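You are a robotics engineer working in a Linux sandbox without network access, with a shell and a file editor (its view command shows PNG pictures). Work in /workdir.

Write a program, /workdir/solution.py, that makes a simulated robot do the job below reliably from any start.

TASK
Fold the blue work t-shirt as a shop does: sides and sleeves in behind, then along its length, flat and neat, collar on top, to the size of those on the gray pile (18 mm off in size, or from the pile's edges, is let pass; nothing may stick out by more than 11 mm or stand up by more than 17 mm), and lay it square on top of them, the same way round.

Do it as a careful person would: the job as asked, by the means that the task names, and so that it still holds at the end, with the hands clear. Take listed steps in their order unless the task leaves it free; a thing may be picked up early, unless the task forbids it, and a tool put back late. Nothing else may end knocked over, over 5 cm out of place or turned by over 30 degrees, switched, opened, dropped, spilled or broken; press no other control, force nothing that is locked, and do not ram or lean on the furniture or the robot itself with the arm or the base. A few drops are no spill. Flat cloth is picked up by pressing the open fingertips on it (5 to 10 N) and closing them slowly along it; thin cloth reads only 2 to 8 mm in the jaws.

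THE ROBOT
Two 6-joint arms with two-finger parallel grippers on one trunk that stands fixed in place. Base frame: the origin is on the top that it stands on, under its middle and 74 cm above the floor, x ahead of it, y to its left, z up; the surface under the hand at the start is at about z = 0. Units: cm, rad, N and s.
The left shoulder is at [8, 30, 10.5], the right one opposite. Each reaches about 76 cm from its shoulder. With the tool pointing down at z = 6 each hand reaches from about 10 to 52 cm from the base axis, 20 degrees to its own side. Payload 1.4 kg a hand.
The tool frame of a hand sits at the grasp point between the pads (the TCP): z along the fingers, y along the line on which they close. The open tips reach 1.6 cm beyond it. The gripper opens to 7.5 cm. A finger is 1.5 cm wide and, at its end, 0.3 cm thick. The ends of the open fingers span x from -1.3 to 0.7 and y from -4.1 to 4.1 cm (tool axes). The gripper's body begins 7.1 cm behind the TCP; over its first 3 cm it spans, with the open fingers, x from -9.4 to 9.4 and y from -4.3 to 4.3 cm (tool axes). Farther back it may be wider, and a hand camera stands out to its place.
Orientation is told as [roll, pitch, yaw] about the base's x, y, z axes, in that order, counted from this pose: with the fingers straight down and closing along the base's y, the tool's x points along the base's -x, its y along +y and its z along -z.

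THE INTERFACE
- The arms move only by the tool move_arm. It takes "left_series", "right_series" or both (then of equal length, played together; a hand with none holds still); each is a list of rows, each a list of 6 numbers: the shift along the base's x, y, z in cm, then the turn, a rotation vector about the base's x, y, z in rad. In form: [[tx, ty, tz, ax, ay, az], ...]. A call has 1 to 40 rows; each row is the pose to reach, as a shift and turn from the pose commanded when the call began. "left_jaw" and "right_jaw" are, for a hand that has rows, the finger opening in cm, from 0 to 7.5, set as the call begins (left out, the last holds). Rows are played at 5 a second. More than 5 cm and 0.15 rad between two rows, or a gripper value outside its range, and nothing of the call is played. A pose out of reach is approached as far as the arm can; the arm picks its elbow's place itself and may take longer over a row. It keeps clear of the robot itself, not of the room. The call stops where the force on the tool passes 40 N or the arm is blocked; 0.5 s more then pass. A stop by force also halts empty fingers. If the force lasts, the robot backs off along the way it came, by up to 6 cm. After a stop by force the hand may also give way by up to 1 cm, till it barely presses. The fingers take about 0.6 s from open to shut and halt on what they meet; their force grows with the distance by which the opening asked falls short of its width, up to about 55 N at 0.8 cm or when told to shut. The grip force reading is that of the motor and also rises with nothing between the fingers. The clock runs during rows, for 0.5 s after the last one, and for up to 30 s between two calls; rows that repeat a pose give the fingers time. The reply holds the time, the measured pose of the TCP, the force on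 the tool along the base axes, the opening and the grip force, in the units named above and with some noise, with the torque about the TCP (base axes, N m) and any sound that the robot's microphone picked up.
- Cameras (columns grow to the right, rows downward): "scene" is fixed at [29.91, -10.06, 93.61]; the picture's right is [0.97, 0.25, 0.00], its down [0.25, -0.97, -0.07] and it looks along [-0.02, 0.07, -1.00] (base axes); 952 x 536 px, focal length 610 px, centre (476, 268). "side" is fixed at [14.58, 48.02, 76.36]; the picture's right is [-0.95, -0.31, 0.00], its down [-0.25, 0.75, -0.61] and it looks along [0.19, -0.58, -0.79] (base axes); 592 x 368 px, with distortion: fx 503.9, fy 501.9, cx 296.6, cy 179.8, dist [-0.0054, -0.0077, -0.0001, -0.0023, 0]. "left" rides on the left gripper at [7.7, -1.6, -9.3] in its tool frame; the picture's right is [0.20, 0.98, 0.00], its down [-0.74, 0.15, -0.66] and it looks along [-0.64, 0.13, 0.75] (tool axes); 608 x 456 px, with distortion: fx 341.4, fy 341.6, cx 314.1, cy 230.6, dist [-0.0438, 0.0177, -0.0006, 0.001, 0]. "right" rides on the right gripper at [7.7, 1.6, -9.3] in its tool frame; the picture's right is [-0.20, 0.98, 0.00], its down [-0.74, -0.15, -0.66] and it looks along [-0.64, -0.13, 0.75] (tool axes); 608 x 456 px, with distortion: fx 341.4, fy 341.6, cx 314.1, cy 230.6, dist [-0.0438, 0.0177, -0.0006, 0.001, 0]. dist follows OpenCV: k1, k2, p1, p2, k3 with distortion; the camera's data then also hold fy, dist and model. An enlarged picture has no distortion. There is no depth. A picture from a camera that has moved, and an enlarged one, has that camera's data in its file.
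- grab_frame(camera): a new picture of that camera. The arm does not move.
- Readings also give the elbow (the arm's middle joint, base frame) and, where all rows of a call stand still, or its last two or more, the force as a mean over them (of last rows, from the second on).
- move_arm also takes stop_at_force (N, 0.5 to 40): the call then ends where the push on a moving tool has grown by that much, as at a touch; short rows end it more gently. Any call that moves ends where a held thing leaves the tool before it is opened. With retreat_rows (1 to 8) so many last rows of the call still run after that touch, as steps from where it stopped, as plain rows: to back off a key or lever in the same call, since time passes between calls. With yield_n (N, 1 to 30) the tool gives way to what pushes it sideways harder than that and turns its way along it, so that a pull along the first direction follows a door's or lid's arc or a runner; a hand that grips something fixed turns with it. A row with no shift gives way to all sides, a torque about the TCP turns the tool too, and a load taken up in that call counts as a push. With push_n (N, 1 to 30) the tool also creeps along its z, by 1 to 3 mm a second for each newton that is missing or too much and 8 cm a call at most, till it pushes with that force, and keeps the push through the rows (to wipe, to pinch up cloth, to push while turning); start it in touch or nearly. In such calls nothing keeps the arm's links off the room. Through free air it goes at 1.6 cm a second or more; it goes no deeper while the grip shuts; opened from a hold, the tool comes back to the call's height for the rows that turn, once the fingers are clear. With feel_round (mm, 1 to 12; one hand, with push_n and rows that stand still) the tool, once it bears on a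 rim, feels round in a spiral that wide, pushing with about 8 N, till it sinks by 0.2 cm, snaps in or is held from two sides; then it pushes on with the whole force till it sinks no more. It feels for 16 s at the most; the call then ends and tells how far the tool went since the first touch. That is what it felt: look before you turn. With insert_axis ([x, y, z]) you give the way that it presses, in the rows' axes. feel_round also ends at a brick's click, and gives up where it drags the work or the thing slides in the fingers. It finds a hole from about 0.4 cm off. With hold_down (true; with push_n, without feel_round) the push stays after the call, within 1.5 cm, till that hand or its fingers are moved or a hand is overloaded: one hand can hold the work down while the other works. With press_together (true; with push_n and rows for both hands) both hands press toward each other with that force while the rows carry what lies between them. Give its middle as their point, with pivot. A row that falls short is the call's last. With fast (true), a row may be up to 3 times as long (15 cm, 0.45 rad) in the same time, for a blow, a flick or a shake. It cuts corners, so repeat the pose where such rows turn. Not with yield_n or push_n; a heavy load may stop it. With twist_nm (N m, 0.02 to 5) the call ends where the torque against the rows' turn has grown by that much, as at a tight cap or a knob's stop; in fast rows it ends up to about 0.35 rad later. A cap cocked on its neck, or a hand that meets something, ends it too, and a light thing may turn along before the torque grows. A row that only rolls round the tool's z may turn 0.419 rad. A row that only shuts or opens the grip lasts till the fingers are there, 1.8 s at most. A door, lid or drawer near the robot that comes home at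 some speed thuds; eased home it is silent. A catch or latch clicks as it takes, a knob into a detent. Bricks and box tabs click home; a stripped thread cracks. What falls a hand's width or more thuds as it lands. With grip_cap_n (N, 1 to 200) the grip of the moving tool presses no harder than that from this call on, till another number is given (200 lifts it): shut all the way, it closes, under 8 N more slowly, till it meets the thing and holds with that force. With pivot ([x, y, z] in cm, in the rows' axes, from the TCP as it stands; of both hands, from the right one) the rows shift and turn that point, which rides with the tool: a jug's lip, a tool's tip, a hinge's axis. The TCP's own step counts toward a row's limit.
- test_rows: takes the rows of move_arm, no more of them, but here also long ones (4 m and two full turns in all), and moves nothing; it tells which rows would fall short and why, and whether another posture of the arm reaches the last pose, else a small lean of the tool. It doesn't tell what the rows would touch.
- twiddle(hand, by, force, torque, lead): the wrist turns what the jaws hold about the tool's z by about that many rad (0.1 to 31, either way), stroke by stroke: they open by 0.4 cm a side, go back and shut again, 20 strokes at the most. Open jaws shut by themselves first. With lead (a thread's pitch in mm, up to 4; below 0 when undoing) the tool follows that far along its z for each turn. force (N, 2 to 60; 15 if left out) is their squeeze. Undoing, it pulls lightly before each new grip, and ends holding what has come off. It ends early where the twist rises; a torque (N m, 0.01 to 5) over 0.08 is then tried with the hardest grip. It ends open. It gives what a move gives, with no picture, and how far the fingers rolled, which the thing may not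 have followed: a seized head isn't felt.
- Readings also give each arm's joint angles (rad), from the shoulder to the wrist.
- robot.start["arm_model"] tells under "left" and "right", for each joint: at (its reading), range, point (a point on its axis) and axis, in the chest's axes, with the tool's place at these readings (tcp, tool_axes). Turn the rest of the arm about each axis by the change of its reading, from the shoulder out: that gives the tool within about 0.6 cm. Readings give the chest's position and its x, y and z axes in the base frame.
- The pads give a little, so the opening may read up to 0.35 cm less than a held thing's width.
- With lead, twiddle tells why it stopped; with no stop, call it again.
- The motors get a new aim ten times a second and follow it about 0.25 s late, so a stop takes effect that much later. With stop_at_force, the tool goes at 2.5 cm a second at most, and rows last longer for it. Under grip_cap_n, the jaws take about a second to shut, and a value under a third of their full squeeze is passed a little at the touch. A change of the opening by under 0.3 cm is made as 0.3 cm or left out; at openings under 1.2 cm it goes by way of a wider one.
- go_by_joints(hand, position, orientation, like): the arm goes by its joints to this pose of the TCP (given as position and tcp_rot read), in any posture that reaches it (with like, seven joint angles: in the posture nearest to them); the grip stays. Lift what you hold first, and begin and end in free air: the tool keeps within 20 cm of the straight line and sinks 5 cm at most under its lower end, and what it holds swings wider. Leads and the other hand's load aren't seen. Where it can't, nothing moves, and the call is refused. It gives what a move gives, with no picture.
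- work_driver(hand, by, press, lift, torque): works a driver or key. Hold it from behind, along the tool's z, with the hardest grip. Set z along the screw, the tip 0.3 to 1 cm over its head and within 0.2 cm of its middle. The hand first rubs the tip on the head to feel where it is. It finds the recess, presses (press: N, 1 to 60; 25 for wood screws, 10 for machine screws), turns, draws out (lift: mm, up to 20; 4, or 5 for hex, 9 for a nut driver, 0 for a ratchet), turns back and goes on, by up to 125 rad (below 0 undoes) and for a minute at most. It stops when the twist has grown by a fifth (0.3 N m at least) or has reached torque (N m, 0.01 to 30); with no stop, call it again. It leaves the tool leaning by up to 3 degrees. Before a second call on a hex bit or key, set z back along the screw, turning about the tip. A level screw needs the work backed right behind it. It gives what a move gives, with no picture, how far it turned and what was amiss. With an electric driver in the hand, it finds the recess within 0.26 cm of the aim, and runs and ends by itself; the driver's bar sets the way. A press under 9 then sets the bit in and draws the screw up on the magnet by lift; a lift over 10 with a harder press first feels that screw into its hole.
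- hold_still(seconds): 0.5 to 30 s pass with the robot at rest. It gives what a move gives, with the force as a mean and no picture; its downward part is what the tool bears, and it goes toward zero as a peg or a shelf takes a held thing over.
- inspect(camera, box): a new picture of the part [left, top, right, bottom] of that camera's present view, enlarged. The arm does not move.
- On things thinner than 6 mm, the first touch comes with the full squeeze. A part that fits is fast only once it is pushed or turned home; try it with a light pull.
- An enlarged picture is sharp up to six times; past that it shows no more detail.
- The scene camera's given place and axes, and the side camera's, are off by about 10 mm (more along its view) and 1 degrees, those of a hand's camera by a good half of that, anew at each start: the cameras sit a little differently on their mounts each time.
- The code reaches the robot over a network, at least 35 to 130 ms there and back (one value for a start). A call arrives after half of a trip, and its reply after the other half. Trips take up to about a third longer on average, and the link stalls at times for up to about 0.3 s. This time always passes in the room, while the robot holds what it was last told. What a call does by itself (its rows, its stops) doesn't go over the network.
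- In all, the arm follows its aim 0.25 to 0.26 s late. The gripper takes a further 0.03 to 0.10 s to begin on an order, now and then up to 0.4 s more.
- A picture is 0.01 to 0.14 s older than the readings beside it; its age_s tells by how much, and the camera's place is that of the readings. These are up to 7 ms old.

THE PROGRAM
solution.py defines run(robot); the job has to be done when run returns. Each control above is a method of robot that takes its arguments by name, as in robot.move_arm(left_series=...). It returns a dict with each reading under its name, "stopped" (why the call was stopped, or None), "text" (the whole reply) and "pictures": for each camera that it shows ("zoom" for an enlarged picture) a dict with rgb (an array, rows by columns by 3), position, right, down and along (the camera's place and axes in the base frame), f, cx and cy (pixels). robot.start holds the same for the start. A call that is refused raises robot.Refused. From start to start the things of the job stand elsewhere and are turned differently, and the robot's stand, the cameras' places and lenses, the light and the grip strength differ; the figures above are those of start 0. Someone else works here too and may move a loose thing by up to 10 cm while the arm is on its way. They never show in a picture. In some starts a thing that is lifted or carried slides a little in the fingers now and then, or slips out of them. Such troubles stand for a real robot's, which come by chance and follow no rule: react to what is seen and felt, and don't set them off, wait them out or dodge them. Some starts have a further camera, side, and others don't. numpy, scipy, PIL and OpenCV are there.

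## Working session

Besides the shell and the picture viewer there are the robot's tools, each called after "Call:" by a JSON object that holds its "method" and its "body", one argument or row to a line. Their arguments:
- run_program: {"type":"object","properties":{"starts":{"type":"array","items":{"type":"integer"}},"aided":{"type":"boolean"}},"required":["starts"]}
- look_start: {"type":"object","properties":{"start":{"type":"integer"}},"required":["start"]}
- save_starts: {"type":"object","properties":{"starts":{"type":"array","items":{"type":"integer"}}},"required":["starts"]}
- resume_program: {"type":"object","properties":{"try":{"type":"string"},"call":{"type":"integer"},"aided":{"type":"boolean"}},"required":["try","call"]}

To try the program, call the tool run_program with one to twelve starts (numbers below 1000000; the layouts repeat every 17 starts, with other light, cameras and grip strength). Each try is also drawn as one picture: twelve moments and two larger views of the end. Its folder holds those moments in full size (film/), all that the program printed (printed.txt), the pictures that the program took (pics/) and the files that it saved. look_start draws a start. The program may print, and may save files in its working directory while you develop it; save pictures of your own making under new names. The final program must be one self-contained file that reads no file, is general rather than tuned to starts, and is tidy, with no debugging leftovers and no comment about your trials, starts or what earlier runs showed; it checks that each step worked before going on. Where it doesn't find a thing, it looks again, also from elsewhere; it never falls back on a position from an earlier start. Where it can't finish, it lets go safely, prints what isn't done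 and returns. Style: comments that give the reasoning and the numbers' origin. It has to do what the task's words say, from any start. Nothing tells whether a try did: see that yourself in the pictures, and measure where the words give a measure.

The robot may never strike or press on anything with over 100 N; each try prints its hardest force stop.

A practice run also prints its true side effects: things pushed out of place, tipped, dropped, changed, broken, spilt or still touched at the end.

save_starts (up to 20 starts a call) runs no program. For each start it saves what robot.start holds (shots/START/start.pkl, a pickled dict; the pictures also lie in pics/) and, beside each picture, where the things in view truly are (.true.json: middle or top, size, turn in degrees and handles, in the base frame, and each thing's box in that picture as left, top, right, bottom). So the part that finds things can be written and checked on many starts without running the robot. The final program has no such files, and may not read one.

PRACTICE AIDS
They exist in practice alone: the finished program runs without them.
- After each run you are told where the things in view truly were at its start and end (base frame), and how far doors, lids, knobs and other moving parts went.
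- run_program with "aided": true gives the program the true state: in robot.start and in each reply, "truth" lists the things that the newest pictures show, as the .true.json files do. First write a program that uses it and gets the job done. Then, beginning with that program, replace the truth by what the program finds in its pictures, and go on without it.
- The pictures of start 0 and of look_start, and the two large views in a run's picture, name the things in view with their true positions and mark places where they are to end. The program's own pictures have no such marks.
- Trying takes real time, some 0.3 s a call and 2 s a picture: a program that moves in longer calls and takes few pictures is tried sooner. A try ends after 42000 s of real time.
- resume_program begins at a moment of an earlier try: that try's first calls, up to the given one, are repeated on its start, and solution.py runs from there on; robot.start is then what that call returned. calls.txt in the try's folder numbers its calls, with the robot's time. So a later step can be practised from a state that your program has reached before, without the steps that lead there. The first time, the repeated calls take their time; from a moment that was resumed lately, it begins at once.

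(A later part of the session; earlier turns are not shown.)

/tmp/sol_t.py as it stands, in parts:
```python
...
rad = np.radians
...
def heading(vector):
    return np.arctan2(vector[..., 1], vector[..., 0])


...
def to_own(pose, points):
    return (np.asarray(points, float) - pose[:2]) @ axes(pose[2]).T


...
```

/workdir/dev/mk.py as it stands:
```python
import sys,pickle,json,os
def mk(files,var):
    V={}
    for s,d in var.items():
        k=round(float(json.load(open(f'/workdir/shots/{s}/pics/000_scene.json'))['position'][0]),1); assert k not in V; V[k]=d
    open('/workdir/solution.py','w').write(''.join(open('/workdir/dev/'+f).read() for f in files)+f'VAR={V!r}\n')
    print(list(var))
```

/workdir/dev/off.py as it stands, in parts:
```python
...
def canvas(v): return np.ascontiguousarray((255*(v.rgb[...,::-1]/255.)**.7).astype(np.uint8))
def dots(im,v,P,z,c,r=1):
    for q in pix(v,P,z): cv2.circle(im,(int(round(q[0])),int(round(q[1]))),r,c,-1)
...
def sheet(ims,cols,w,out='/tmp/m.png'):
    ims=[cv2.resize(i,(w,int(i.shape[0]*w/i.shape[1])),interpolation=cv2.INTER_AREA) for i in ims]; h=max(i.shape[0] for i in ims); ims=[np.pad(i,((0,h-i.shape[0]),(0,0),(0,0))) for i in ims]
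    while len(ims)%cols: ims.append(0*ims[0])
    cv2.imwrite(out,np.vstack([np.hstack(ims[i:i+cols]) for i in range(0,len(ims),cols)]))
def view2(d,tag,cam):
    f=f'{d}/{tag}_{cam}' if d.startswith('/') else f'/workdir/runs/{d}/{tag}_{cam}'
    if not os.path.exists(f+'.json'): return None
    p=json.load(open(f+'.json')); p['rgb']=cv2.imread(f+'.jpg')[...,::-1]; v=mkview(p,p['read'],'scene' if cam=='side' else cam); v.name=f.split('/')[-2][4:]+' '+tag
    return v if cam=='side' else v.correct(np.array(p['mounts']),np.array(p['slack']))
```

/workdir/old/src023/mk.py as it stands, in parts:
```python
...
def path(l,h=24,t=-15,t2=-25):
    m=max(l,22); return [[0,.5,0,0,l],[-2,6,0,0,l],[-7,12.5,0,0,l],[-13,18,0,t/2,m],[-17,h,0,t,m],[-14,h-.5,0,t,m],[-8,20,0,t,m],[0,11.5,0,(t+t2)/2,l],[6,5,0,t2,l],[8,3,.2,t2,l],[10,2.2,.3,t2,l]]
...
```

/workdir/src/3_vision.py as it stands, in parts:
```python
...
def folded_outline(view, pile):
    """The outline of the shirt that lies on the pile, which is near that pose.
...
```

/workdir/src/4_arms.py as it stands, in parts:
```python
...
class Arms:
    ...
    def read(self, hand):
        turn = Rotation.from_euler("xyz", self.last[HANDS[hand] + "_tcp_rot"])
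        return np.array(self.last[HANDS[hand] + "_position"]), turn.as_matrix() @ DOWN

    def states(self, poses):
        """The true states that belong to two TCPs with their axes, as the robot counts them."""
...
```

```bash
cd /workdir; cat src/3_vision.py; cat /tmp/mk.py; ls dev; cat dev/debug.py
```

```text
# ---------------------------------------------------------------- the things
# Outlines are measured from pictures, in cm.  A shirt's heading runs from its collar to its hem,
# which on a folded one is from the collar to the fold.

# The spread shirt, from the back of its neck: collar point, shoulder, sleeve, armpit, hem.
HALF_SHIRT = np.array([[0, 0], [-0.15, 2.2], [-0.6, 4.3], [-1.65, 5.8], [-0.5, 6.85], [1.45, 12.1],
                       [3.45, 17.2], [9.55, 27.45], [10.55, 28.15], [20.25, 22.1], [18.65, 18.23],
                       [48.15, 18.23]])
SHIRT = np.vstack([HALF_SHIRT * [1, -1], HALF_SHIRT[:0:-1]])
SHIRT_Z = 0.3
# The strip that is left with both sides folded in, from its middle.
STRIP = np.clip(SHIRT - [23.3, 0], [-24.3, -9.8], [24.3, 9.8])
STRIP_Z = 0.6

# A gray folded shirt, from its middle; it fills 24.4 by 21.5 cm.
FOLDED = np.array([[10.9, -9.1], [11.6, -3.7], [11.8, 2.3], [11.3, 9.4], [9.3, 9.5], [5.3, 10.2],
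                   [-8.2, 10.3], [-9.8, 9.3], [-10.5, 5.7], [-11.8, 4.3], [-11, 0], [-11.6, -2.7],
                   [-11.6, -9.3], [-9.2, -9.3], [-8.3, -10.6], [2.7, -9.9], [8.7, -9.2]])
HALF_SIZE = np.array([12.2, 10.75])
PILE_GEAR = np.array([6.1, -0.8])              # the yellow print on the upper shirt
LOWER_SHIRT = np.array([-0.6, -0.4, rad(-3)])  # the lower shirt's pose in the upper one's axes
PILE_Z = 4.1


# ---------------------------------------------------------------- pictures

class View:
    """A picture, its camera, and what the robot itself hides in it."""

    def __init__(self, picture, balls, hand=None, tip=None, tool=None, opening=0.0):
        smooth = cv2.GaussianBlur(picture["rgb"].astype(np.float32), (0, 0), 1.0)
        red, green, blue = np.moveaxis(smooth, -1, 0)
        total = red + green + blue + 30    # shares ignore the exposure; 30 drowns the dark noise
        self.red, self.light, self.white = red, total, np.minimum(red, blue)
        self.blueness = (blue - red) / total    # 0.2 to 0.3 on the shirt, up to 0.13 on the post
        self.blue = self.blueness > 0.1
        self.yellow = (green - blue) / total > 0.17
        self.lens = np.array([[picture["f"], 0, picture["cx"]],
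                              [0, picture.get("fy", picture["f"]), picture["cy"]], [0, 0, 1.0]])
        self.distortion = np.array(picture.get("dist", np.zeros(5)), float)
        self.place = np.array(picture["position"], float)
        self.turn = Rotation.from_matrix(np.array([picture[k] for k in ("right", "down", "along")]).T)
        self.told = self.place, self.turn, tip, tool
        self.balls, self.hand, self.tip, self.tool, self.opening = balls, hand, tip, tool, opening

    def correct(self, mounts, slack):
        """Apply the mount's error (shift and turn; on a hand, in the tool's axes) and the wrist's."""
        place, turn, tip, tool = self.told
        frame, mount = (np.eye(3), mounts[2]) if self.hand is None else (tool, mounts[self.hand])
        self.place, self.turn = place + frame @ mount[:3], Rotation.from_rotvec(frame @ mount[3:]) * turn
        if self.hand is not None:
            wrist = Rotation.from_rotvec(slack_turn(self.hand, tip, tool, slack[self.hand]))
            self.tool = wrist.as_matrix() @ tool
            self.tip = tip + slack_shift(self.hand, tip, self.tool, slack[self.hand])
            self.place, self.turn = self.tip + wrist.apply(self.place - tip), wrist * self.turn
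        return self

    def sights(self, pixels):
        """Lines of sight through the pixels, in the camera's axes."""
        if len(pixels) == 0:
            return np.zeros((0, 3))
        flat = cv2.undistortPoints(np.asarray(pixels, float)[:, None], self.lens, self.distortion)
        return np.c_[flat[:, 0], np.ones(len(pixels))]

    def on_level(self, sights, z):
        """Where the lines of sight cross height z, and the pixels per cm there."""
        rays = sights @ self.turn.as_matrix().T
        depth = (z - self.place[2]) / np.minimum(rays[:, 2], -0.01)
        return self.place[:2] + rays[:, :2] * depth[:, None], self.lens[0, 0] / depth

    def sights_to(self, points, z):
        seen = (np.c_[points, np.broadcast_to(z, len(points))] - self.place) @ self.turn.as_matrix()
        return seen / np.maximum(seen[:, 2:], 1e-3)

    def sample(self, image, points, z):
        """The image's values at base points (..., 2) at height z; NaN outside the picture."""
        sights = self.sights_to(points.reshape(-1, 2), z)
        sights = np.c_[np.clip(sights[:, :2], -1.5, 1.5), np.ones(len(sights))]
        pixels = cv2.projectPoints(sights, np.zeros(3), np.zeros(3), self.lens, self.distortion)[0]
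        values = map_coordinates(image.astype(np.float32), pixels[:, 0, ::-1].T, order=1, cval=np.nan)
        return values.reshape(points.shape[:-1])

    def clear(self, sights, room=2):
        """Which lines of sight pass the robot by, with so many cm of room."""
        rays = sights @ self.turn.as_matrix().T
        rays /= np.linalg.norm(rays, axis=1, keepdims=True)
        free = rays[:, 2] < -0.3
        for hand, balls in enumerate(self.balls):
            if hand == self.hand:
                # Its own fingers make a wedge in the tool's plane x = 0.7.
                eye, way = (self.place - self.tip) @ self.tool, rays @ self.tool
                hit = eye + way * ((0.7 - eye[0]) / np.minimum(way[:, :1], -1e-6))
                free &= (hit[:, 2] > 0.5) | (abs(abs(hit[:, 1]) - self.opening / 2) > 0.5 - hit[:, 2] / 3)
            else:
                miss = np.linalg.norm(np.cross(rays[:, None], balls - self.place), axis=-1)
                free &= (miss > HIDING + room).all(1)
        return free

    def blue_edge(self):
        """Lines of sight to the blue cloth's edge, every third pixel, where nothing hides it."""
        mask = cv2.morphologyEx(self.blue.astype(np.uint8), cv2.MORPH_OPEN, np.ones((3, 3)))
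        mask = cv2.morphologyEx(mask, cv2.MORPH_CLOSE, np.ones((7, 7)))
        contours = cv2.findContours(mask, cv2.RETR_EXTERNAL, cv2.CHAIN_APPROX_NONE)[0]
        found, steps = [np.zeros((0, 3))], np.arange(-5, 7.1, 0.5)
        for contour in contours:
            points = contour[:, 0].astype(float)
            normals = unit(heading(np.roll(points, -4, 0) - np.roll(points, 4, 0)) + np.pi / 2)[::3]
            points = points[::3]

            def across(image, offsets):
                at = points[:, None] + normals[:, None] * offsets[:, None]
                return map_coordinates(image.astype(np.float32), [at[..., 1], at[..., 0]], order=1, cval=-1)

            if cv2.contourArea(contour) < 400 or np.percentile(across(self.blueness, steps[:1]), 70) < 0.16:
                continue
            # Colour is blurred more than brightness, so against the table the step in red is used.
            # A step more than 2.5 px out is the rim of a shadow.
            red = across(self.red, steps)
            shift = steps[np.diff(red).argmax(1)] + 0.25
            on_table = (red[:, -1] > 1.8 * red[:, 0] + 15) & (shift < 2.5)
            printed = (across(self.blue | self.yellow, np.arange(6, 20, 2)) > 0.5).sum(1) > 1
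            sights = self.sights(points + normals * (shift * on_table)[:, None])
            unhidden = np.where(on_table, self.clear(sights, 0), self.clear(sights))
            found.append(sights[(red.min(1) >= 0) & ~printed & unhidden])
        return np.vstack(found)

    def fingertips(self):
        """Line of sight to the hand's own shut fingertips, if they show against the cloth."""
        rows, columns = np.mgrid[-10:26, -20:21]
        wedge = (rows > 0) & (abs(columns) < 4.5 + 0.33 * rows)
        left, top = np.int32(self.lens[:2, 2] - [65, 95])    # they are some 45 px above the centre
        window = ~(self.blue | self.yellow)[top:top + 130, left:left + 130]
        fit = cv2.matchTemplate(window.astype(np.float32), wedge.astype(np.float32), cv2.TM_SQDIFF)
        misfit, _, (column, row), _ = cv2.minMaxLoc(fit)
        return self.sights([[left + column + 20, top + row + 10]] if misfit < 0.12 * wedge.size else [])

    def gears(self, z):
        """Middles of the yellow prints that are not on blue, at height z; each with whether all of it shows."""
        mask = cv2.morphologyEx(self.yellow.astype(np.uint8), cv2.MORPH_OPEN, np.ones((3, 3)))
        for contour in cv2.findContours(mask, cv2.RETR_EXTERNAL, cv2.CHAIN_APPROX_NONE)[0]:
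            rim = self.on_level(self.sights(contour[:, 0]), z)[0]
            middle, radius = cv2.minEnclosingCircle(rim.astype(np.float32))
            if 2.5 < radius < 5.5 and in_work_area(rim).all():    # the print is 7 cm across
                around = self.sample(self.blue, middle + 5 * unit(np.arange(0, 6.3, 0.3)), z)
                if np.nansum(around) <= 5:
                    yield np.array(middle), np.isfinite(around).all()


def in_work_area(points):
    """On the table before the robot; there are blue and yellow things elsewhere in the room."""
    return (points[:, 0] > 0) & (points[:, 0] < 72) & (abs(points[:, 1]) < 68)


def blue_outline(view, z):
    points = view.on_level(view.blue_edge(), z)[0]
    return points[in_work_area(points)]


def match(polygon, points, guess, widths, spread=(20, 20, 1)):
    """The pose near guess that lays the polygon on the points, and the share that then fits."""
    own = to_own(guess, points)
    change, left = robust_fit(lambda x: outside(polygon, to_own(x, own)), spread, widths)
    return shifted(guess, change[:2]) + [0, 0, change[2]], np.mean(abs(left) < 1.5 * widths[-1])


def find_blue(view, polygon, headings, fine=0.7, enough=0.5):
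    """The pose of the shirt with that outline, tried from those headings (degrees); or None.

    Enough of what shows must fit to about fine cm; the rest may be out of sight.
    """
    points = blue_outline(view, SHIRT_Z)
    if len(points) < 60:
        return None
    middle, own_middle = ((p.min(0) + p.max(0)) / 2 for p in (points, polygon))
    tries = [match(polygon, points[::5], np.r_[middle - own_middle @ axes(a), a],
                   np.maximum([8, 8, 4, 4, 2, 2, 1], fine)) for a in rad(headings)]
    best = max(tries, key=lambda t: t[1])[0]
    pose, share = match(polygon, points, best, np.maximum([4, 4, 2, 2, 1, 0.7, 0.7], fine))
    return np.r_[pose[:2], wrap(pose[2])] if share > enough else None


def find_strip(view, near=5):
    """The strip's pose, heading near so many degrees, or None.  Its width varies by 2 cm."""
    return find_blue(view, STRIP, (near - 30, near, near + 30), 2.5, 0.85)


def calibrate(views, shirt):
    """Fit the shirt's pose, the cameras' mounts and the hands' slack to the shirt's known outline.

    The fingertips, which the hands' cameras see and the readings place, tie it all to the base.
    The spreads are the errors that the robot's description gives.  Returns pose, mounts (left,
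    right, scene), slack and the share of the outline that fits.
    """
    edges = [view.blue_edge()[::2] for view in views]
    edges = [e[in_work_area(view.on_level(e, SHIRT_Z)[0])] for view, e in zip(views, edges)]
    tips = [(view, sight) for view in views if view.hand is not None for sight in view.fingertips()]

    def split(x):
        return shirt + x[:3], x[3:21].reshape(3, 6), x[21:].reshape(2, 5)

    def residuals(x):
        pose, mounts, slack = split(x)
        points, scales = zip(*[v.correct(mounts, slack).on_level(e, SHIRT_Z) for v, e in zip(views, edges)])
        found = [outside(SHIRT, to_own(pose, np.vstack(points))) * np.concatenate(scales)]
        for view, sight in tips:
            tip = view.tip + view.tool @ [0.4, 0, 0]    # the tips' corner on the camera's side
            found.append(np.repeat(view.lens @ (view.sights_to([tip[:2]], tip[2])[0] - sight), 6))
        return np.concatenate(found)

    spread = ([3, 3, 0.04] + ([0.4] * 3 + [0.008] * 3) * 2 + [1, 1, 2] + [0.015] * 3
              + ([0.05] * 3 + [0.3] * 2) * 2)
    x, left = robust_fit(residuals, spread, (40, 40, 20, 15, 8, 8, 4, 4, 3, 3))
    return *split(x), np.mean(abs(left) < 4)


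def pile_edges(view, upper, reach):
    """Where the pile's rim shows against the table, looked for within reach of where it is expected.

    Returns rows of: the rim's point and normal in the upper shirt's axes, and the point seen.
    Each shirt is taken as its outline at two heights.
    """
    sides = np.roll(FOLDED, -1, 0) - FOLDED
    counts = np.ceil(np.linalg.norm(sides, axis=1) / 0.7).astype(int)
    rim = np.vstack([p + np.outer((np.arange(n) + 0.5) / n, s) for p, s, n in zip(FOLDED, sides, counts)])
    normals = np.repeat(unit(heading(sides) - np.pi / 2), counts, 0)
    lower = shifted(upper, LOWER_SHIRT[:2]) + [0, 0, LOWER_SHIRT[2]]
    levels = [(upper, 3.6), (upper, 2.7), (lower, 1.5), (lower, 0.5)]
    steps, found = np.arange(-reach, reach, 0.08), [np.zeros((0, 6))]
    for pose, z in levels:
        sights = view.sights_to(to_base(pose, rim), z)
        outermost = view.clear(sights)
        for other, other_z in levels:
            outermost &= outside(FOLDED, to_own(other, view.on_level(sights, other_z)[0])) > -0.01
        if outermost.any():
            points, out = rim[outermost], normals[outermost]
            across = to_base(pose, points[:, None] + out[:, None] * steps[:, None])
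            light = view.sample(view.light, across, z)
            rise = np.nan_to_num(light[:, 4:] - light[:, :-4]) / np.nan_to_num(light, nan=1).max(1, keepdims=True)
            rows, best = np.arange(len(points)), rise.argmax(1) + 2
            near = abs(steps - steps[best, None]) < 0.6
            gray = np.where(near, view.sample(view.blue, across, z), 0).sum(1) < 1
            seen = np.c_[to_own(upper, to_base(pose, points)), out @ axes(pose[2] - upper[2]), across[rows, best]]
            found.append(seen[gray & (rise.max(1) > 0.12)])
    return np.vstack(found)


def fit_pile(view, guess, spread, reaches):
    """The upper gray shirt's pose, and how many cm of rim bear it out."""
    def residuals(x):
        return ((to_own(guess + x, seen[:, 4:]) - seen[:, :2]) * seen[:, 2:4]).sum(1)

    pose = guess
    for reach in reaches:
        seen = pile_edges(view, pose, reach)
        change, left = robust_fit(residuals, spread, np.maximum(reach * np.array([0.6, 0.4, 0.25, 0.25]), 0.7))
        pose = guess + change
    return pose, 0.7 * np.sum(abs(left) < 0.45)


def best_pile(view, guesses, enough):
    """The pile's pose that most rim bears out, starting from the guesses; None if not enough does."""
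    tries = sorted((fit_pile(view, guess, (1.5, 1.5, 0.2), (3, 1.5)) for guess in guesses), key=lambda t: t[1])
    tries = [fit_pile(view, pose, (3, 3, 0.3), (2, 1.5, 1)) for pose, _ in tries[-4:]]
    pose, support = max(tries, key=lambda t: t[1], default=(None, 0))
    return pose if support > enough else None


def find_pile(view):
    """The pile's pose, from its print and the rim round it, or None."""
    return best_pile(view, [np.r_[gear - PILE_GEAR @ axes(a), a] for gear, _ in view.gears(PILE_Z)
                            for a in rad(np.arange(-160, 181, 20))], 30)


def by_print(view, pile):
    """The pile's pose, set right by the print if that shows whole: the rim is the lower shirt's too."""
    for gear, whole in view.gears(PILE_Z):
        miss = to_own(pile, gear) - PILE_GEAR
        if whole and np.linalg.norm(miss) < 2:
            return shifted(pile, miss)
    return pile


def pile_near(view, rough):
    """The pile's pose within about 3 cm of a rough one, or None; a side and a corner are enough."""
    return best_pile(view, rough + [[0, 0, 0], [2, 0, 0], [-2, 0, 0], [0, 2, 0], [0, -2, 0]], 15)


def side_line(points, side, start, end):
    """Line (slope, offset) through a side's points between start and end along the own x.

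    Points within the line count for less: white lettering on an edge looks like a notch.
    """
    points = points[(points[:, 0] > start) & (points[:, 0] < end) & (points[:, 1] * side > 6)]
    if len(points) < 6 or np.ptp(points[:, 0]) < 0.3 * (end - start):
        return None
    line = np.polyfit(*points.T, 1)
    for _ in range(5):
        beyond = side * (points[:, 1] - np.polyval(line, points[:, 0]))
        line = np.polyfit(*points.T, 1, w=1 / (1 + np.maximum(beyond / 1.5, -beyond / 0.4) ** 2))
    return line


def sides_off(points, expected, start, end):
    """Mean slope and offset of the sides that show, against the left one's expected line; or None."""
    lines = {side: side_line(points, side, start, end) for side in (1, -1)}
    misses = [line - side * np.asarray(expected) for side, line in lines.items() if line is not None]
    return np.mean(misses, 0) if misses else None


def lettering(view, near, z):
    """The pose of the white lettering across the chest, which lies within 4 cm of near; or None."""
    grid = np.mgrid[-4:4:0.1, -7.5:7.5:0.1].reshape(2, -1).T
    white = np.nan_to_num(view.sample(view.white, to_base(near, grid), z))
    cloth, ink = np.percentile(white, [50, 98])
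    points = grid[white > (cloth + ink) / 2]
    if ink < 1.6 * cloth or len(points) < 200:
        return None
    line = np.array([0, np.median(points[:, 0])])
    for width in (2, 1.2, 1):    # the letters are 1.3 cm high
        points = points[abs(points[:, 0] - np.polyval(line, points[:, 1])) < width]
        line = np.polyfit(points[:, 1], points[:, 0], 1)
    if np.ptp(points[:, 1]) < 9:
        return None
    middle = (points[:, 1].min() + points[:, 1].max()) / 2
    return shifted(near, [np.polyval(line, middle), middle]) - [0, 0, np.arctan(line[0])]


def folded_outline(view, pile):
    """The outline of the shirt that lies on the pile, which is near that pose.

    The camera sees its lowest layer on the near side and its highest on the far side; either way
    that is the height which puts the rim inmost.
    """
    sights, middle = view.blue_edge(), pile[None, :2]
    low, high = (view.on_level(sights, PILE_Z + layer)[0] for layer in (0.5, 1.9))
    points = np.where(distances(low, middle) < distances(high, middle), low, high)
    return points[in_work_area(points)]


def as_polygon(points):
    """An outline round the origin as an anticlockwise polygon, with a corner every 6 degrees."""
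    sectors = np.floor(heading(points) / rad(6))
    return np.array([np.median(points[sectors == sector], axis=0) for sector in np.unique(sectors)])


def find_shape(view, shape, guess):
    """The folded shirt's pose, from what shows of its known outline (a third will do), or None."""
    points = folded_outline(view, guess)
    if len(points) < 40:
        return None
    pose, share = match(shape, points, guess, (8, 8, 4, 4, 2, 1, 0.7, 0.7), (10, 10, 0.3))
    return pose if share > 0.6 else None


import sys; sys.path.insert(0,'/workdir/dev'); from mk2 import mk
VAR={}
for i,n in enumerate([67,105,116,136,145,151,169,164,133,160,103,142]):
    a,b=i%2,i//2%2
    VAR[n]=dict(do='FOLD_SKEW=rad(%s);NUDGE_Z=%s'%([-2.5,2.5][a],[4.5,4.0][b]),code='%d%d'%(a,b))
if __name__=='__main__':
    D=VAR.pop(67); mk(D,VAR,{}); print({n:v['code'] for n,v in VAR.items()})
base0.py
base1.py
base2.py
base3.py
base4.py
c2.py
c6.py
c7.py
cover.py
cover2.py
crop.py
crop2.py
debug.py
drag.py
e1.py
e2.py
e3.py
e4.py
e5.py
e6.py
e7.py
elbow.py
ev.py
fake.py
fake2.py
fake3.py
fx.py
gear.py
gear2.py
gpinch.py
hem.py
inhand.py
kin.py
mid.py
mk.py
mk028.py
mk029.py
mk030.py
mk031.py
mk032.py
mk033.py
mk034.py
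mk035.py
mk036.py
mk037.py
mk038.py
mk039.py
mk044.py
mk2.py
mk_run.py
mont.py
off.py
own.py
p1.py
p2.py
pinchlog.py
pk.py
pnp.py
pnp2.py
prof.py
reg.py
rel.py
shape.py
shots.py
side.py
stops.py
strip.py
strip2.py
top.py
top2.py
tops.py
touch.py
touch2.py
touch3.py
tr.py
tr2.py
tr3.py
vis0.py
wid.py
wid2.py


# ================================================================ practice hooks
import json, time, sys, traceback
np.set_printoptions(suppress=True, precision=2, linewidth=220)
V = dict(DEFAULT)
STAGE = ['s', 0]; T0 = time.time(); CALLS = [0]; LASTPILE = {}
def log(*a):
    with open('log.txt', 'a') as f: print(*a, file=f)
def snap(arms, *cams):
    for c in cams:
        try: arms.robot.grab_frame(camera=c)
        except arms.robot.Refused: pass
class Spy:
    def __init__(s, r): s.r = r; s.start = s.last = r.start; s.Refused = r.Refused; s.arms = None; s.moved = True
    def move_arm(s, **a):
        o = s.last = s.r.move_arm(**a); CALLS[0] += 1; s.moved = True; return o
    def grab_frame(s, camera):
        if camera == 'side' and 'side' not in s.start['pictures'] and not RESUME: raise s.Refused('none')
        o = s.r.grab_frame(camera=camera); CALLS[0] += 1; p = o['pictures'][camera]
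        STAGE[1] += s.moved; s.moved = False; tag = '%s%02d' % tuple(STAGE)
        cv2.imwrite(f'{tag}_{camera}.jpg', p['rgb'][..., ::-1], [1, 95])
        json.dump({**{k: np.asarray(v).tolist() for k, v in p.items() if k != 'rgb'}, 'truth': o.get('truth'), 'mounts': s.arms.mounts.tolist(), 'slack': s.arms.slack.tolist(),
                   'read': {k: np.asarray(v).tolist() for k, v in s.last.items() if k.startswith(('left', 'right'))}}, open(f'{tag}_{camera}.json', 'w'))
        for t in o.get('truth') or []:
            if 'blue' in t['name'] and camera == 'scene': log('  TRUTH', tag, CALLS[0], json.dumps({k: v for k, v in t.items() if k not in ('box', 'name')}))
            if 'gray' in t['name'] and LASTPILE.get(t['centre'][2] > 2) != (t['centre'], t['yaw']):
                LASTPILE[t['centre'][2] > 2] = (t['centre'], t['yaw']); log('  PILE', tag, t['centre'], t['yaw'] - 90)
        return {k: v for k, v in o.items() if k != 'truth'}
_play = Arms.play
def play(self, rows, **kw):
    self.robot.arms = self; m = margins(np.asarray(rows), self.slack); want = np.array(rows[-1]); ok = _play(self, rows, **kw); o = self.last
    who = '<'.join(f.name for f in traceback.extract_stack()[-2:-5:-1])
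    log(f"[{CALLS[0]}] {STAGE[0]} {who} n={len(rows)-1} t={o['t']:.1f} real={time.time()-T0:.0f}", '' if m.min() > 0 else f"!! margin {m.min():.2f} at {np.unravel_index(m.argmin(), m.shape)[0]}:{m.min(0).argmin()}")
    for h, x in enumerate(self.where()):
        if np.ptp(np.asarray(rows)[:, h], axis=0).max() > .05 or HANDS[h] + '_jaw' in kw:
            log('    ', HANDS[h], x[:3], np.degrees(x[3:]).round(), 'err', (x - want[h])[:3], 'F', o[HANDS[h] + '_ft_force'], 'w', o[HANDS[h] + '_gripper_width'])
    extra = [l for l in o['text'].split('\n') if not l.startswith(('left_', 'right_', 't:', 'chest', 'stops so far', 'left joints', 'right joints'))]; extra = [l.replace(' hand out of reach, approached as far as the arm can', '') for l in extra]
    if extra and extra != ['']: log('     !! TEXT', extra)
    return ok
Arms.play = play
def staged(name, letter):
    f = globals()[name]
    def g(*a, **k):
        l = letter(*a) if callable(letter) else letter
        if l != STAGE[0]: STAGE[:] = [l, 0]
        return f(*a, **k)
    globals()[name] = g
staged('fold_side', lambda arms, side, *a: 'a' if side == FAR else 'b'); staged('fold_onto_pile', 'c'); staged('fetch_pile', 'q'); staged('lift_strip', 'g')
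staged('lay_on_pile', 'h'); staged('put_back', 'f')
def hook(name, before=None, after=None):
    f = globals()[name]
    def g(*a, **k):
        if before: before(*a)
        r = f(*a, **k)
        if after: after(r, *a)
        return r
    globals()[name] = g
def dg(p): return None if p is None else np.r_[p[:2], np.degrees(p[2])]
hook('calibrate', after=lambda r, *a: log('cal', r[3], np.degrees(r[2][:, :3]).ravel(), r[2][:, 3:].ravel()))
hook('locate_pile', after=lambda r, *a: log('pile', dg(r)))
hook('beside', after=lambda r, strip, home: log('BESIDE', dg(r), 'strip', dg(strip)))
hook('lettering', after=lambda r, v, near, z: log('letters', None if r is None else np.r_[to_own(near, r[:2]), np.degrees(r[2] - near[2])], dg(near)))
hook('lay_on_pile', before=lambda arms, pile: log('LAYON', dg(pile)))
hook('laid_off', after=lambda r, *a: log('OFF', '%s%02d' % tuple(STAGE), r))
hook('follow', after=lambda r, arms, pose, path: path[0][1] > 20 and snap(arms, 'scene'))
_tidy = tidy
def tidy(arms, pile):
    outline = _tidy(arms, pile)
    for pats in V.get('extra', []):
        pat_flat(arms, pile, pats); outline = observe(arms, lambda view: outline_on(view, pile), "the shirt on the pile")[0]
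    return outline
hook('pat_flat', before=lambda *a: log('PAT', a[2]))
staged('tidy', 'e')
hook('overhang', after=lambda r, *a: log('OVER', '%s%02d' % tuple(STAGE), r.T.ravel()))
hook('outline_on', after=lambda r, *a: log('JUDGE', None if r is None else edges_off(r)))
hook('put_back', before=lambda arms, *a: snap(arms, 'side'), after=lambda r, *a: log('BACKOK', r))
hook('next_stop', before=lambda pile, home, side, *a: log('BACK', side, to_own(home, pile[:2]), round(np.degrees(pile[2] - home[2]))))
def low_views(arms, pile):
    keep = list(STAGE); STAGE[:] = ['v', 10 * keep[1]]
    for a in (90, 40):
        yaw = rad([-a, a]); arms.travel(arms.reachable(over(pile, -20 * unit(yaw), 2.5, yaw, 0, rad(35))), 11, **jaws(BOTH, 7.5)); snap(arms, 'left', 'right')
    arms.travel(arms.reachable(PARKED[0]), 11); STAGE[:] = keep
_run = run
RESUME = {}
def run(robot):
    spy = Spy(robot)
    V.update(VAR.get(round(float(robot.start['pictures']['scene']['position'][0]), 2), {})); log(V); exec(V.get('all', '') + '\n' + V.get('do', ''), globals())
    try: _run(spy)
    except Exception: log('!! CRASH', traceback.format_exc()); raise
    STAGE[:] = ['z', 0]; snap(spy.arms, 'scene', 'side')
```

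```bash
cd /workdir; ls runs | tail -5; ls runs/044* | head -30; cat dev/mk2.py; cat dev/crop2.py; cat dev/shape.py
```

```text
044_start151
044_start160
044_start164
044_start169
044_start67
runs/044_start103:
a01_scene.jpg
a01_scene.json
a02_scene.jpg
a02_scene.json
a03_scene.jpg
a03_scene.json
b01_scene.jpg
b01_scene.json
b02_scene.jpg
b02_scene.json
b03_scene.jpg
b03_scene.json
c01_scene.jpg
c01_scene.json
c02_scene.jpg
c02_scene.json
c03_scene.jpg
c03_scene.json
c04_scene.jpg
c04_scene.json
c05_scene.jpg
c05_scene.json
calls.txt
e01_scene.jpg
e01_scene.json
e02_scene.jpg
e02_scene.json
e03_scene.jpg
e03_scene.json
import sys,json,glob,pickle,re,numpy as np
def mk(default,var={},res={}):
    V={};R={}
    for s,d in var.items():
        k=round(float(pickle.load(open(f'/workdir/shots/{s}/start.pkl','rb'))['pictures']['scene']['position'][0]),2); assert k not in V; V[k]=d
    for run,(code,d) in res.items():
        j=json.load(open(sorted(glob.glob(f'/workdir/runs/{run}/[gpd]0*_scene.json'))[0])); m=re.search(r'PILE \w+ \[([-\d.]+), ([-\d.]+), 3.\d\] ([-\d.]+)',open(f'/workdir/runs/{run}/log.txt').read())
        R[j['position'][0]]=dict(mounts=j['mounts'],slack=j['slack'],pile=[float(m[1]),float(m[2]),float(m[3])*np.pi/180],code=code,V=d)
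    open('/workdir/solution.py','w').write(''.join(open(f).read() for f in sorted(glob.glob('/workdir/src/*.py')))+f'\nDEFAULT={default!r}\nVAR={V!r}\nRES={R!r}\n'+open('/workdir/dev/debug.py').read())
    print(list(var),list(res))
# crop2.py out cols RUN:n,n:tag,tag  - rectified in the true pile's frame, with its box
exec(open('/workdir/dev/off.py').read())
sys.path.insert(0,'/workdir/dev'); from ev import states
def crop(run,tag,cam='scene',h=15,s=14):
    v=view2(run,tag,cam); S=states('/workdir/runs/'+run)
    if v is None: return np.zeros((2*h*s,2*h*s,3),np.uint8)
    k=max([t for t in S if t[0]==tag[0] and t<=tag] or [list(S)[-1]]); t,up,lo=S[k]; g=np.arange(-h,h,1/s); X,Y=np.meshgrid(-g,-g,indexing='ij'); P=to_base(up,np.stack([X,Y],-1))
    q=pix(v,P.reshape(-1,2),5.5).reshape(len(g),len(g),2).astype(np.float32); im=cv2.remap((255*(v.rgb[...,::-1]/255.)**.6).astype(np.uint8),q[...,0],q[...,1],cv2.INTER_CUBIC)
    cv2.rectangle(im,(int((h-10.75)*s),int((h-12.2)*s)),(int((h+10.75)*s),int((h+12.2)*s)),(0,255,0),1)
    cv2.putText(im,f'{run} {tag} {t["top_z"]}',(3,14),0,.5,(0,0,255),1); return im
if __name__=='__main__':
    sheet([crop(f'{r}_start{n}',*t.split('_')) for a in sys.argv[3:] for r,ns,ts in [a.split(':')] for n in ns.split(',') for t in ts.split(',')],int(sys.argv[2]),min(420,1800//int(sys.argv[2])),sys.argv[1])
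# shape.py RUN tag,tag : half widths along the length, trimmed-box stick-out, top, per stage (true pile frame)
exec(open('/workdir/dev/off.py').read())
sys.path.insert(0,'/workdir/dev'); from ev import states
np.set_printoptions(precision=1,sign=' ',floatmode='fixed')
def raster(P,s=20):
    m=np.zeros((36*s,36*s),np.uint8); cv2.fillPoly(m,[np.round((P[:,::-1]+18)*s).astype(np.int32)],1); return np.argwhere(m)/s-18
def measures(P):
    Q=raster(P); w=[np.ptp(Q[abs(Q[:,0]-x)<.5,1]) for x in (8,3,-3,-8)]
    q=np.percentile(Q,[2,98],axis=0); so=np.r_[q[0]-Q.min(0),Q.max(0)-q[1]]
    return np.r_[w,np.ptp(Q,axis=0),so]
if __name__=='__main__':
    print('w8 w3 w-3 w-8 | L W | stick back right front left | top'); print('gray',measures(FOLDED))
    runs=sorted(glob.glob(f'/workdir/runs/{sys.argv[1]}_start*'),key=lambda r:int(r.split('start')[1])); show=sys.argv[3].split(',') if len(sys.argv)>3 else []
    for tag in sys.argv[2].split(','):
        R=[];C=[]
        for run in runs:
            S=states(run); v=view2(run,tag,'scene')
            if tag not in S or v is None: continue
            t,up,lo=S[tag]; P=as_polygon(to_own(up,folded_outline(v,up))); R.append(np.r_[measures(P),t['top_z']]); c=re.search(r"'code': '(\w*)'",open(run+'/log.txt').read()); C.append(c[1] if c else '')
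            if tag in show: print('%4s'%run.split('start')[1],R[-1],C[-1])
        R=np.array(R); print(tag,R.mean(0),'sd',R.std(0)[[0,3,5,10]])
        if len(set(C))>1 and tag in show:
            X=np.array([[int(k) for k in c] for c in C],float); B=np.linalg.lstsq(np.c_[X,np.ones(len(X))],R,rcond=None)[0]
            for i in range(X.shape[1]): print('  f%d'%i,B[i])
```

```bash
cd /workdir; ls runs/044_start145 | grep -E "left|^e|^f|^z"; grep -E "JUDGE|BACK|OFF|OVER|TEXT" runs/044_start145/log.txt; cat dev/off.py | head -40; timeout 100 python3 dev/crop2.py /tmp/m.png 4 044:67,105,116,133,136,145,151,160,164,169,103,142:e04
```

```text
c06_left.jpg
c06_left.json
e01_scene.jpg
e01_scene.json
e02_scene.jpg
e02_scene.json
e03_left.jpg
e03_left.json
e03_side.jpg
e03_side.json
f01_scene.jpg
f01_scene.json
f02_left.jpg
f02_left.json
f03_scene.jpg
f03_scene.json
f04_left.jpg
f04_left.json
film
film.png
s02_left.jpg
s02_left.json
s03_left.jpg
s03_left.json
z01_scene.jpg
z01_scene.json
z01_side.jpg
z01_side.json
BACK 1 [ 0.36 26.62] -4
BACK 1 [ 0.14 15.32] 8
OFF h01 [1.19 0.52 0.05]
OFF h02 [ 0.09 -0.72 -0.02]
JUDGE None
JUDGE None
JUDGE None
BACK -1 [  1.86 -24.81] 5
BACK -1 [ -0.71 -14.18] 4
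BACKOK False
# offline harness for the perception in src/
import sys,json,glob,os,time,re,pickle
exec(''.join(open(f).read() for f in sorted(glob.glob('/workdir/src/[123]_*.py'))))
np.set_printoptions(suppress=True,precision=2,linewidth=200)
def truth0(n): return sum([json.load(open(f))['things'] for f in sorted(glob.glob(f'/workdir/shots/{n}/pics/000_*.true.json'))],[])
def tblue(T): return [t for t in T if 'blue' in t['name']][0]
def tshirt(T):
    c=np.array(tblue(T)['own_corners'])[:,:2]; f=heading(c[0]-c[1])+np.pi/2; return np.r_[(c[0]+c[1])/2-48.15*unit(f),f]
def tpile(T):
    t=[t for t in T if 'gray' in t['name'] and t['centre'][2]>2]; return np.r_[t[0]['centre'][:2],rad(t[0]['yaw']-90)] if t else None
def mkview(p,o,cam):
    tips=[];tools=[];balls=[]
    for i,h in enumerate(HANDS):
        M=Rotation.from_euler('xyz',o[h+'_tcp_rot']); R=M.as_matrix()@DOWN; tip=np.array(o[h+'_position'])+TIP*R[:,2]; tips.append(tip); tools.append(R)
        balls.append(arm_shape(i,np.r_[tip,M.as_euler('ZXY')*[1,1,-1]],np.zeros(5))[1])
    if cam=='scene': v=View(p,balls)
    else: i=HANDS.index(cam); v=View(p,balls,i,tips[i],tools[i],o[cam+'_gripper_width'])
    v.truth=p.get('truth') or []; v.rgb=p['rgb']; v.tips=tips; return v
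def view(run,tag,cam,cal=None):
    f=f'/workdir/runs/{run}/{tag}_{cam}'
    if not os.path.exists(f+'.json'): return None
    p=json.load(open(f+'.json')); p['rgb']=cv2.imread(f+'.jpg')[...,::-1]; v=mkview(p,p['read'],cam)
    if cal is not None: v.correct(cal[1],cal[2])
    return v
def view0(n):
    o=pickle.load(open(f'/workdir/shots/{n}/start.pkl','rb')); return mkview(o['pictures']['scene'],o,'scene')
def diff(a,b): return None if a is None or b is None else np.r_[to_own(b,a[:2]),np.degrees(wrap(a[2]-b[2]))]
def pix(v,P,z):
    s=v.sights_to(np.asarray(P,float).reshape(-1,2),z); s=np.c_[np.clip(s[:,:2],-1.5,1.5),np.ones(len(s))]
    return cv2.projectPoints(s,np.zeros(3),np.zeros(3),v.lens,v.distortion)[0][:,0] if len(s) else np.zeros((0,2))
def canvas(v): return np.ascontiguousarray((255*(v.rgb[...,::-1]/255.)**.7).astype(np.uint8))
def dots(im,v,P,z,c,r=1):
    for q in pix(v,P,z): cv2.circle(im,(int(round(q[0])),int(round(q[1]))),r,c,-1)
def poly(im,v,P,z,c):
    P=np.asarray(P,float); P=np.vstack([np.linspace(a,b,6) for a,b in zip(P,np.roll(P,-1,0))]); cv2.polylines(im,[np.round(pix(v,P,z)*4).astype(np.int32)],True,c,1,cv2.LINE_AA,2)
def sheet(ims,cols,w,out='/tmp/m.png'):
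    ims=[cv2.resize(i,(w,int(i.shape[0]*w/i.shape[1])),interpolation=cv2.INTER_AREA) for i in ims]; h=max(i.shape[0] for i in ims); ims=[np.pad(i,((0,h-i.shape[0]),(0,0),(0,0))) for i in ims]
    while len(ims)%cols: ims.append(0*ims[0])
    cv2.imwrite(out,np.vstack([np.hstack(ims[i:i+cols]) for i in range(0,len(ims),cols)]))
def view2(d,tag,cam):
```

View /tmp/m.png

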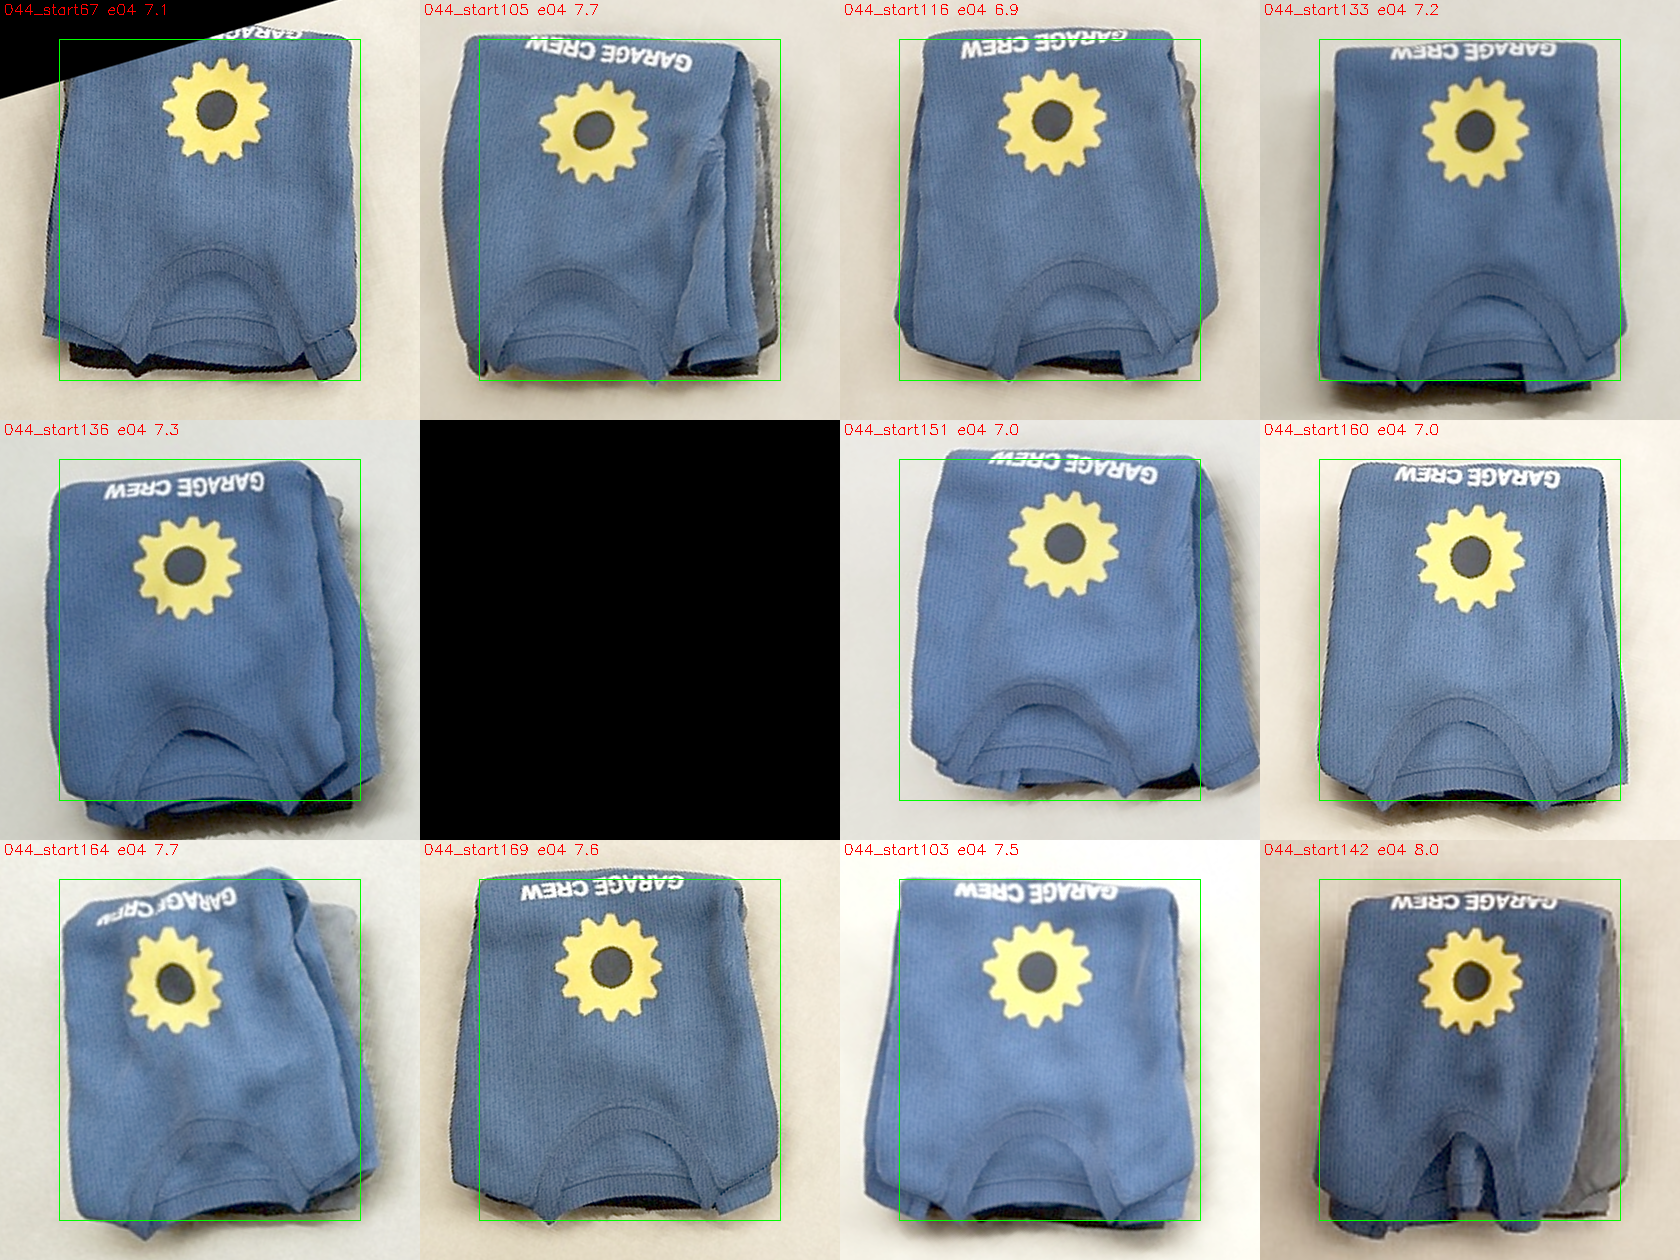

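```bash
cd /workdir; cat > /tmp/v.py <<'E'
exec(open('/workdir/dev/off.py').read())
sys.path.insert(0,'/workdir/dev'); from ev import states
run='044_start145'; ims=[]
S=states('/workdir/runs/'+run)
for tag,cam in [('e01','scene'),('e03','left'),('f02','left'),('c06','left')]:
    v=view2(run,tag,cam); im=canvas(v)
    up=S[max([t for t in S if t[0]==tag[0] and t<=tag] or [list(S)[-1]])][1]
    P=folded_outline(v,up); dots(im,v,P,5.5,(0,0,255)); ims.append(im)
    print(tag,up,len(P),np.unique(np.floor(heading(to_own(up,P))/rad(20))), v.place)
sheet(ims,2,800)
E
timeout 100 python3 /tmp/v.py
```

```text
e01 [38.1 14.5 -0.1] 142 [-9.0 -8.0 -7.0 -6.0 -5.0 -4.0 -3.0 -2.0  5.0  6.0  7.0  8.0] [ 56.3   5.7  88.3]
e03 [38.1 14.5 -0.1] 214 [-9.0 -8.0 -5.0 -4.0 -3.0 -2.0 -1.0  0.0  1.0  2.0  3.0  5.0  6.0  7.0  8.0] [ 25.4  17.1  38.2]
f02 [39.3 25.9 -0.1] 213 [-9.0 -8.0 -7.0 -6.0 -5.0 -4.0 -2.0 -1.0  0.0  1.0  2.0  3.0  6.0  7.0  8.0] [ 28.5  24.7  38.2]
c06 [39.1 40.1 -0.1] 0 [] [ 30.4  33.2  38.2]
```

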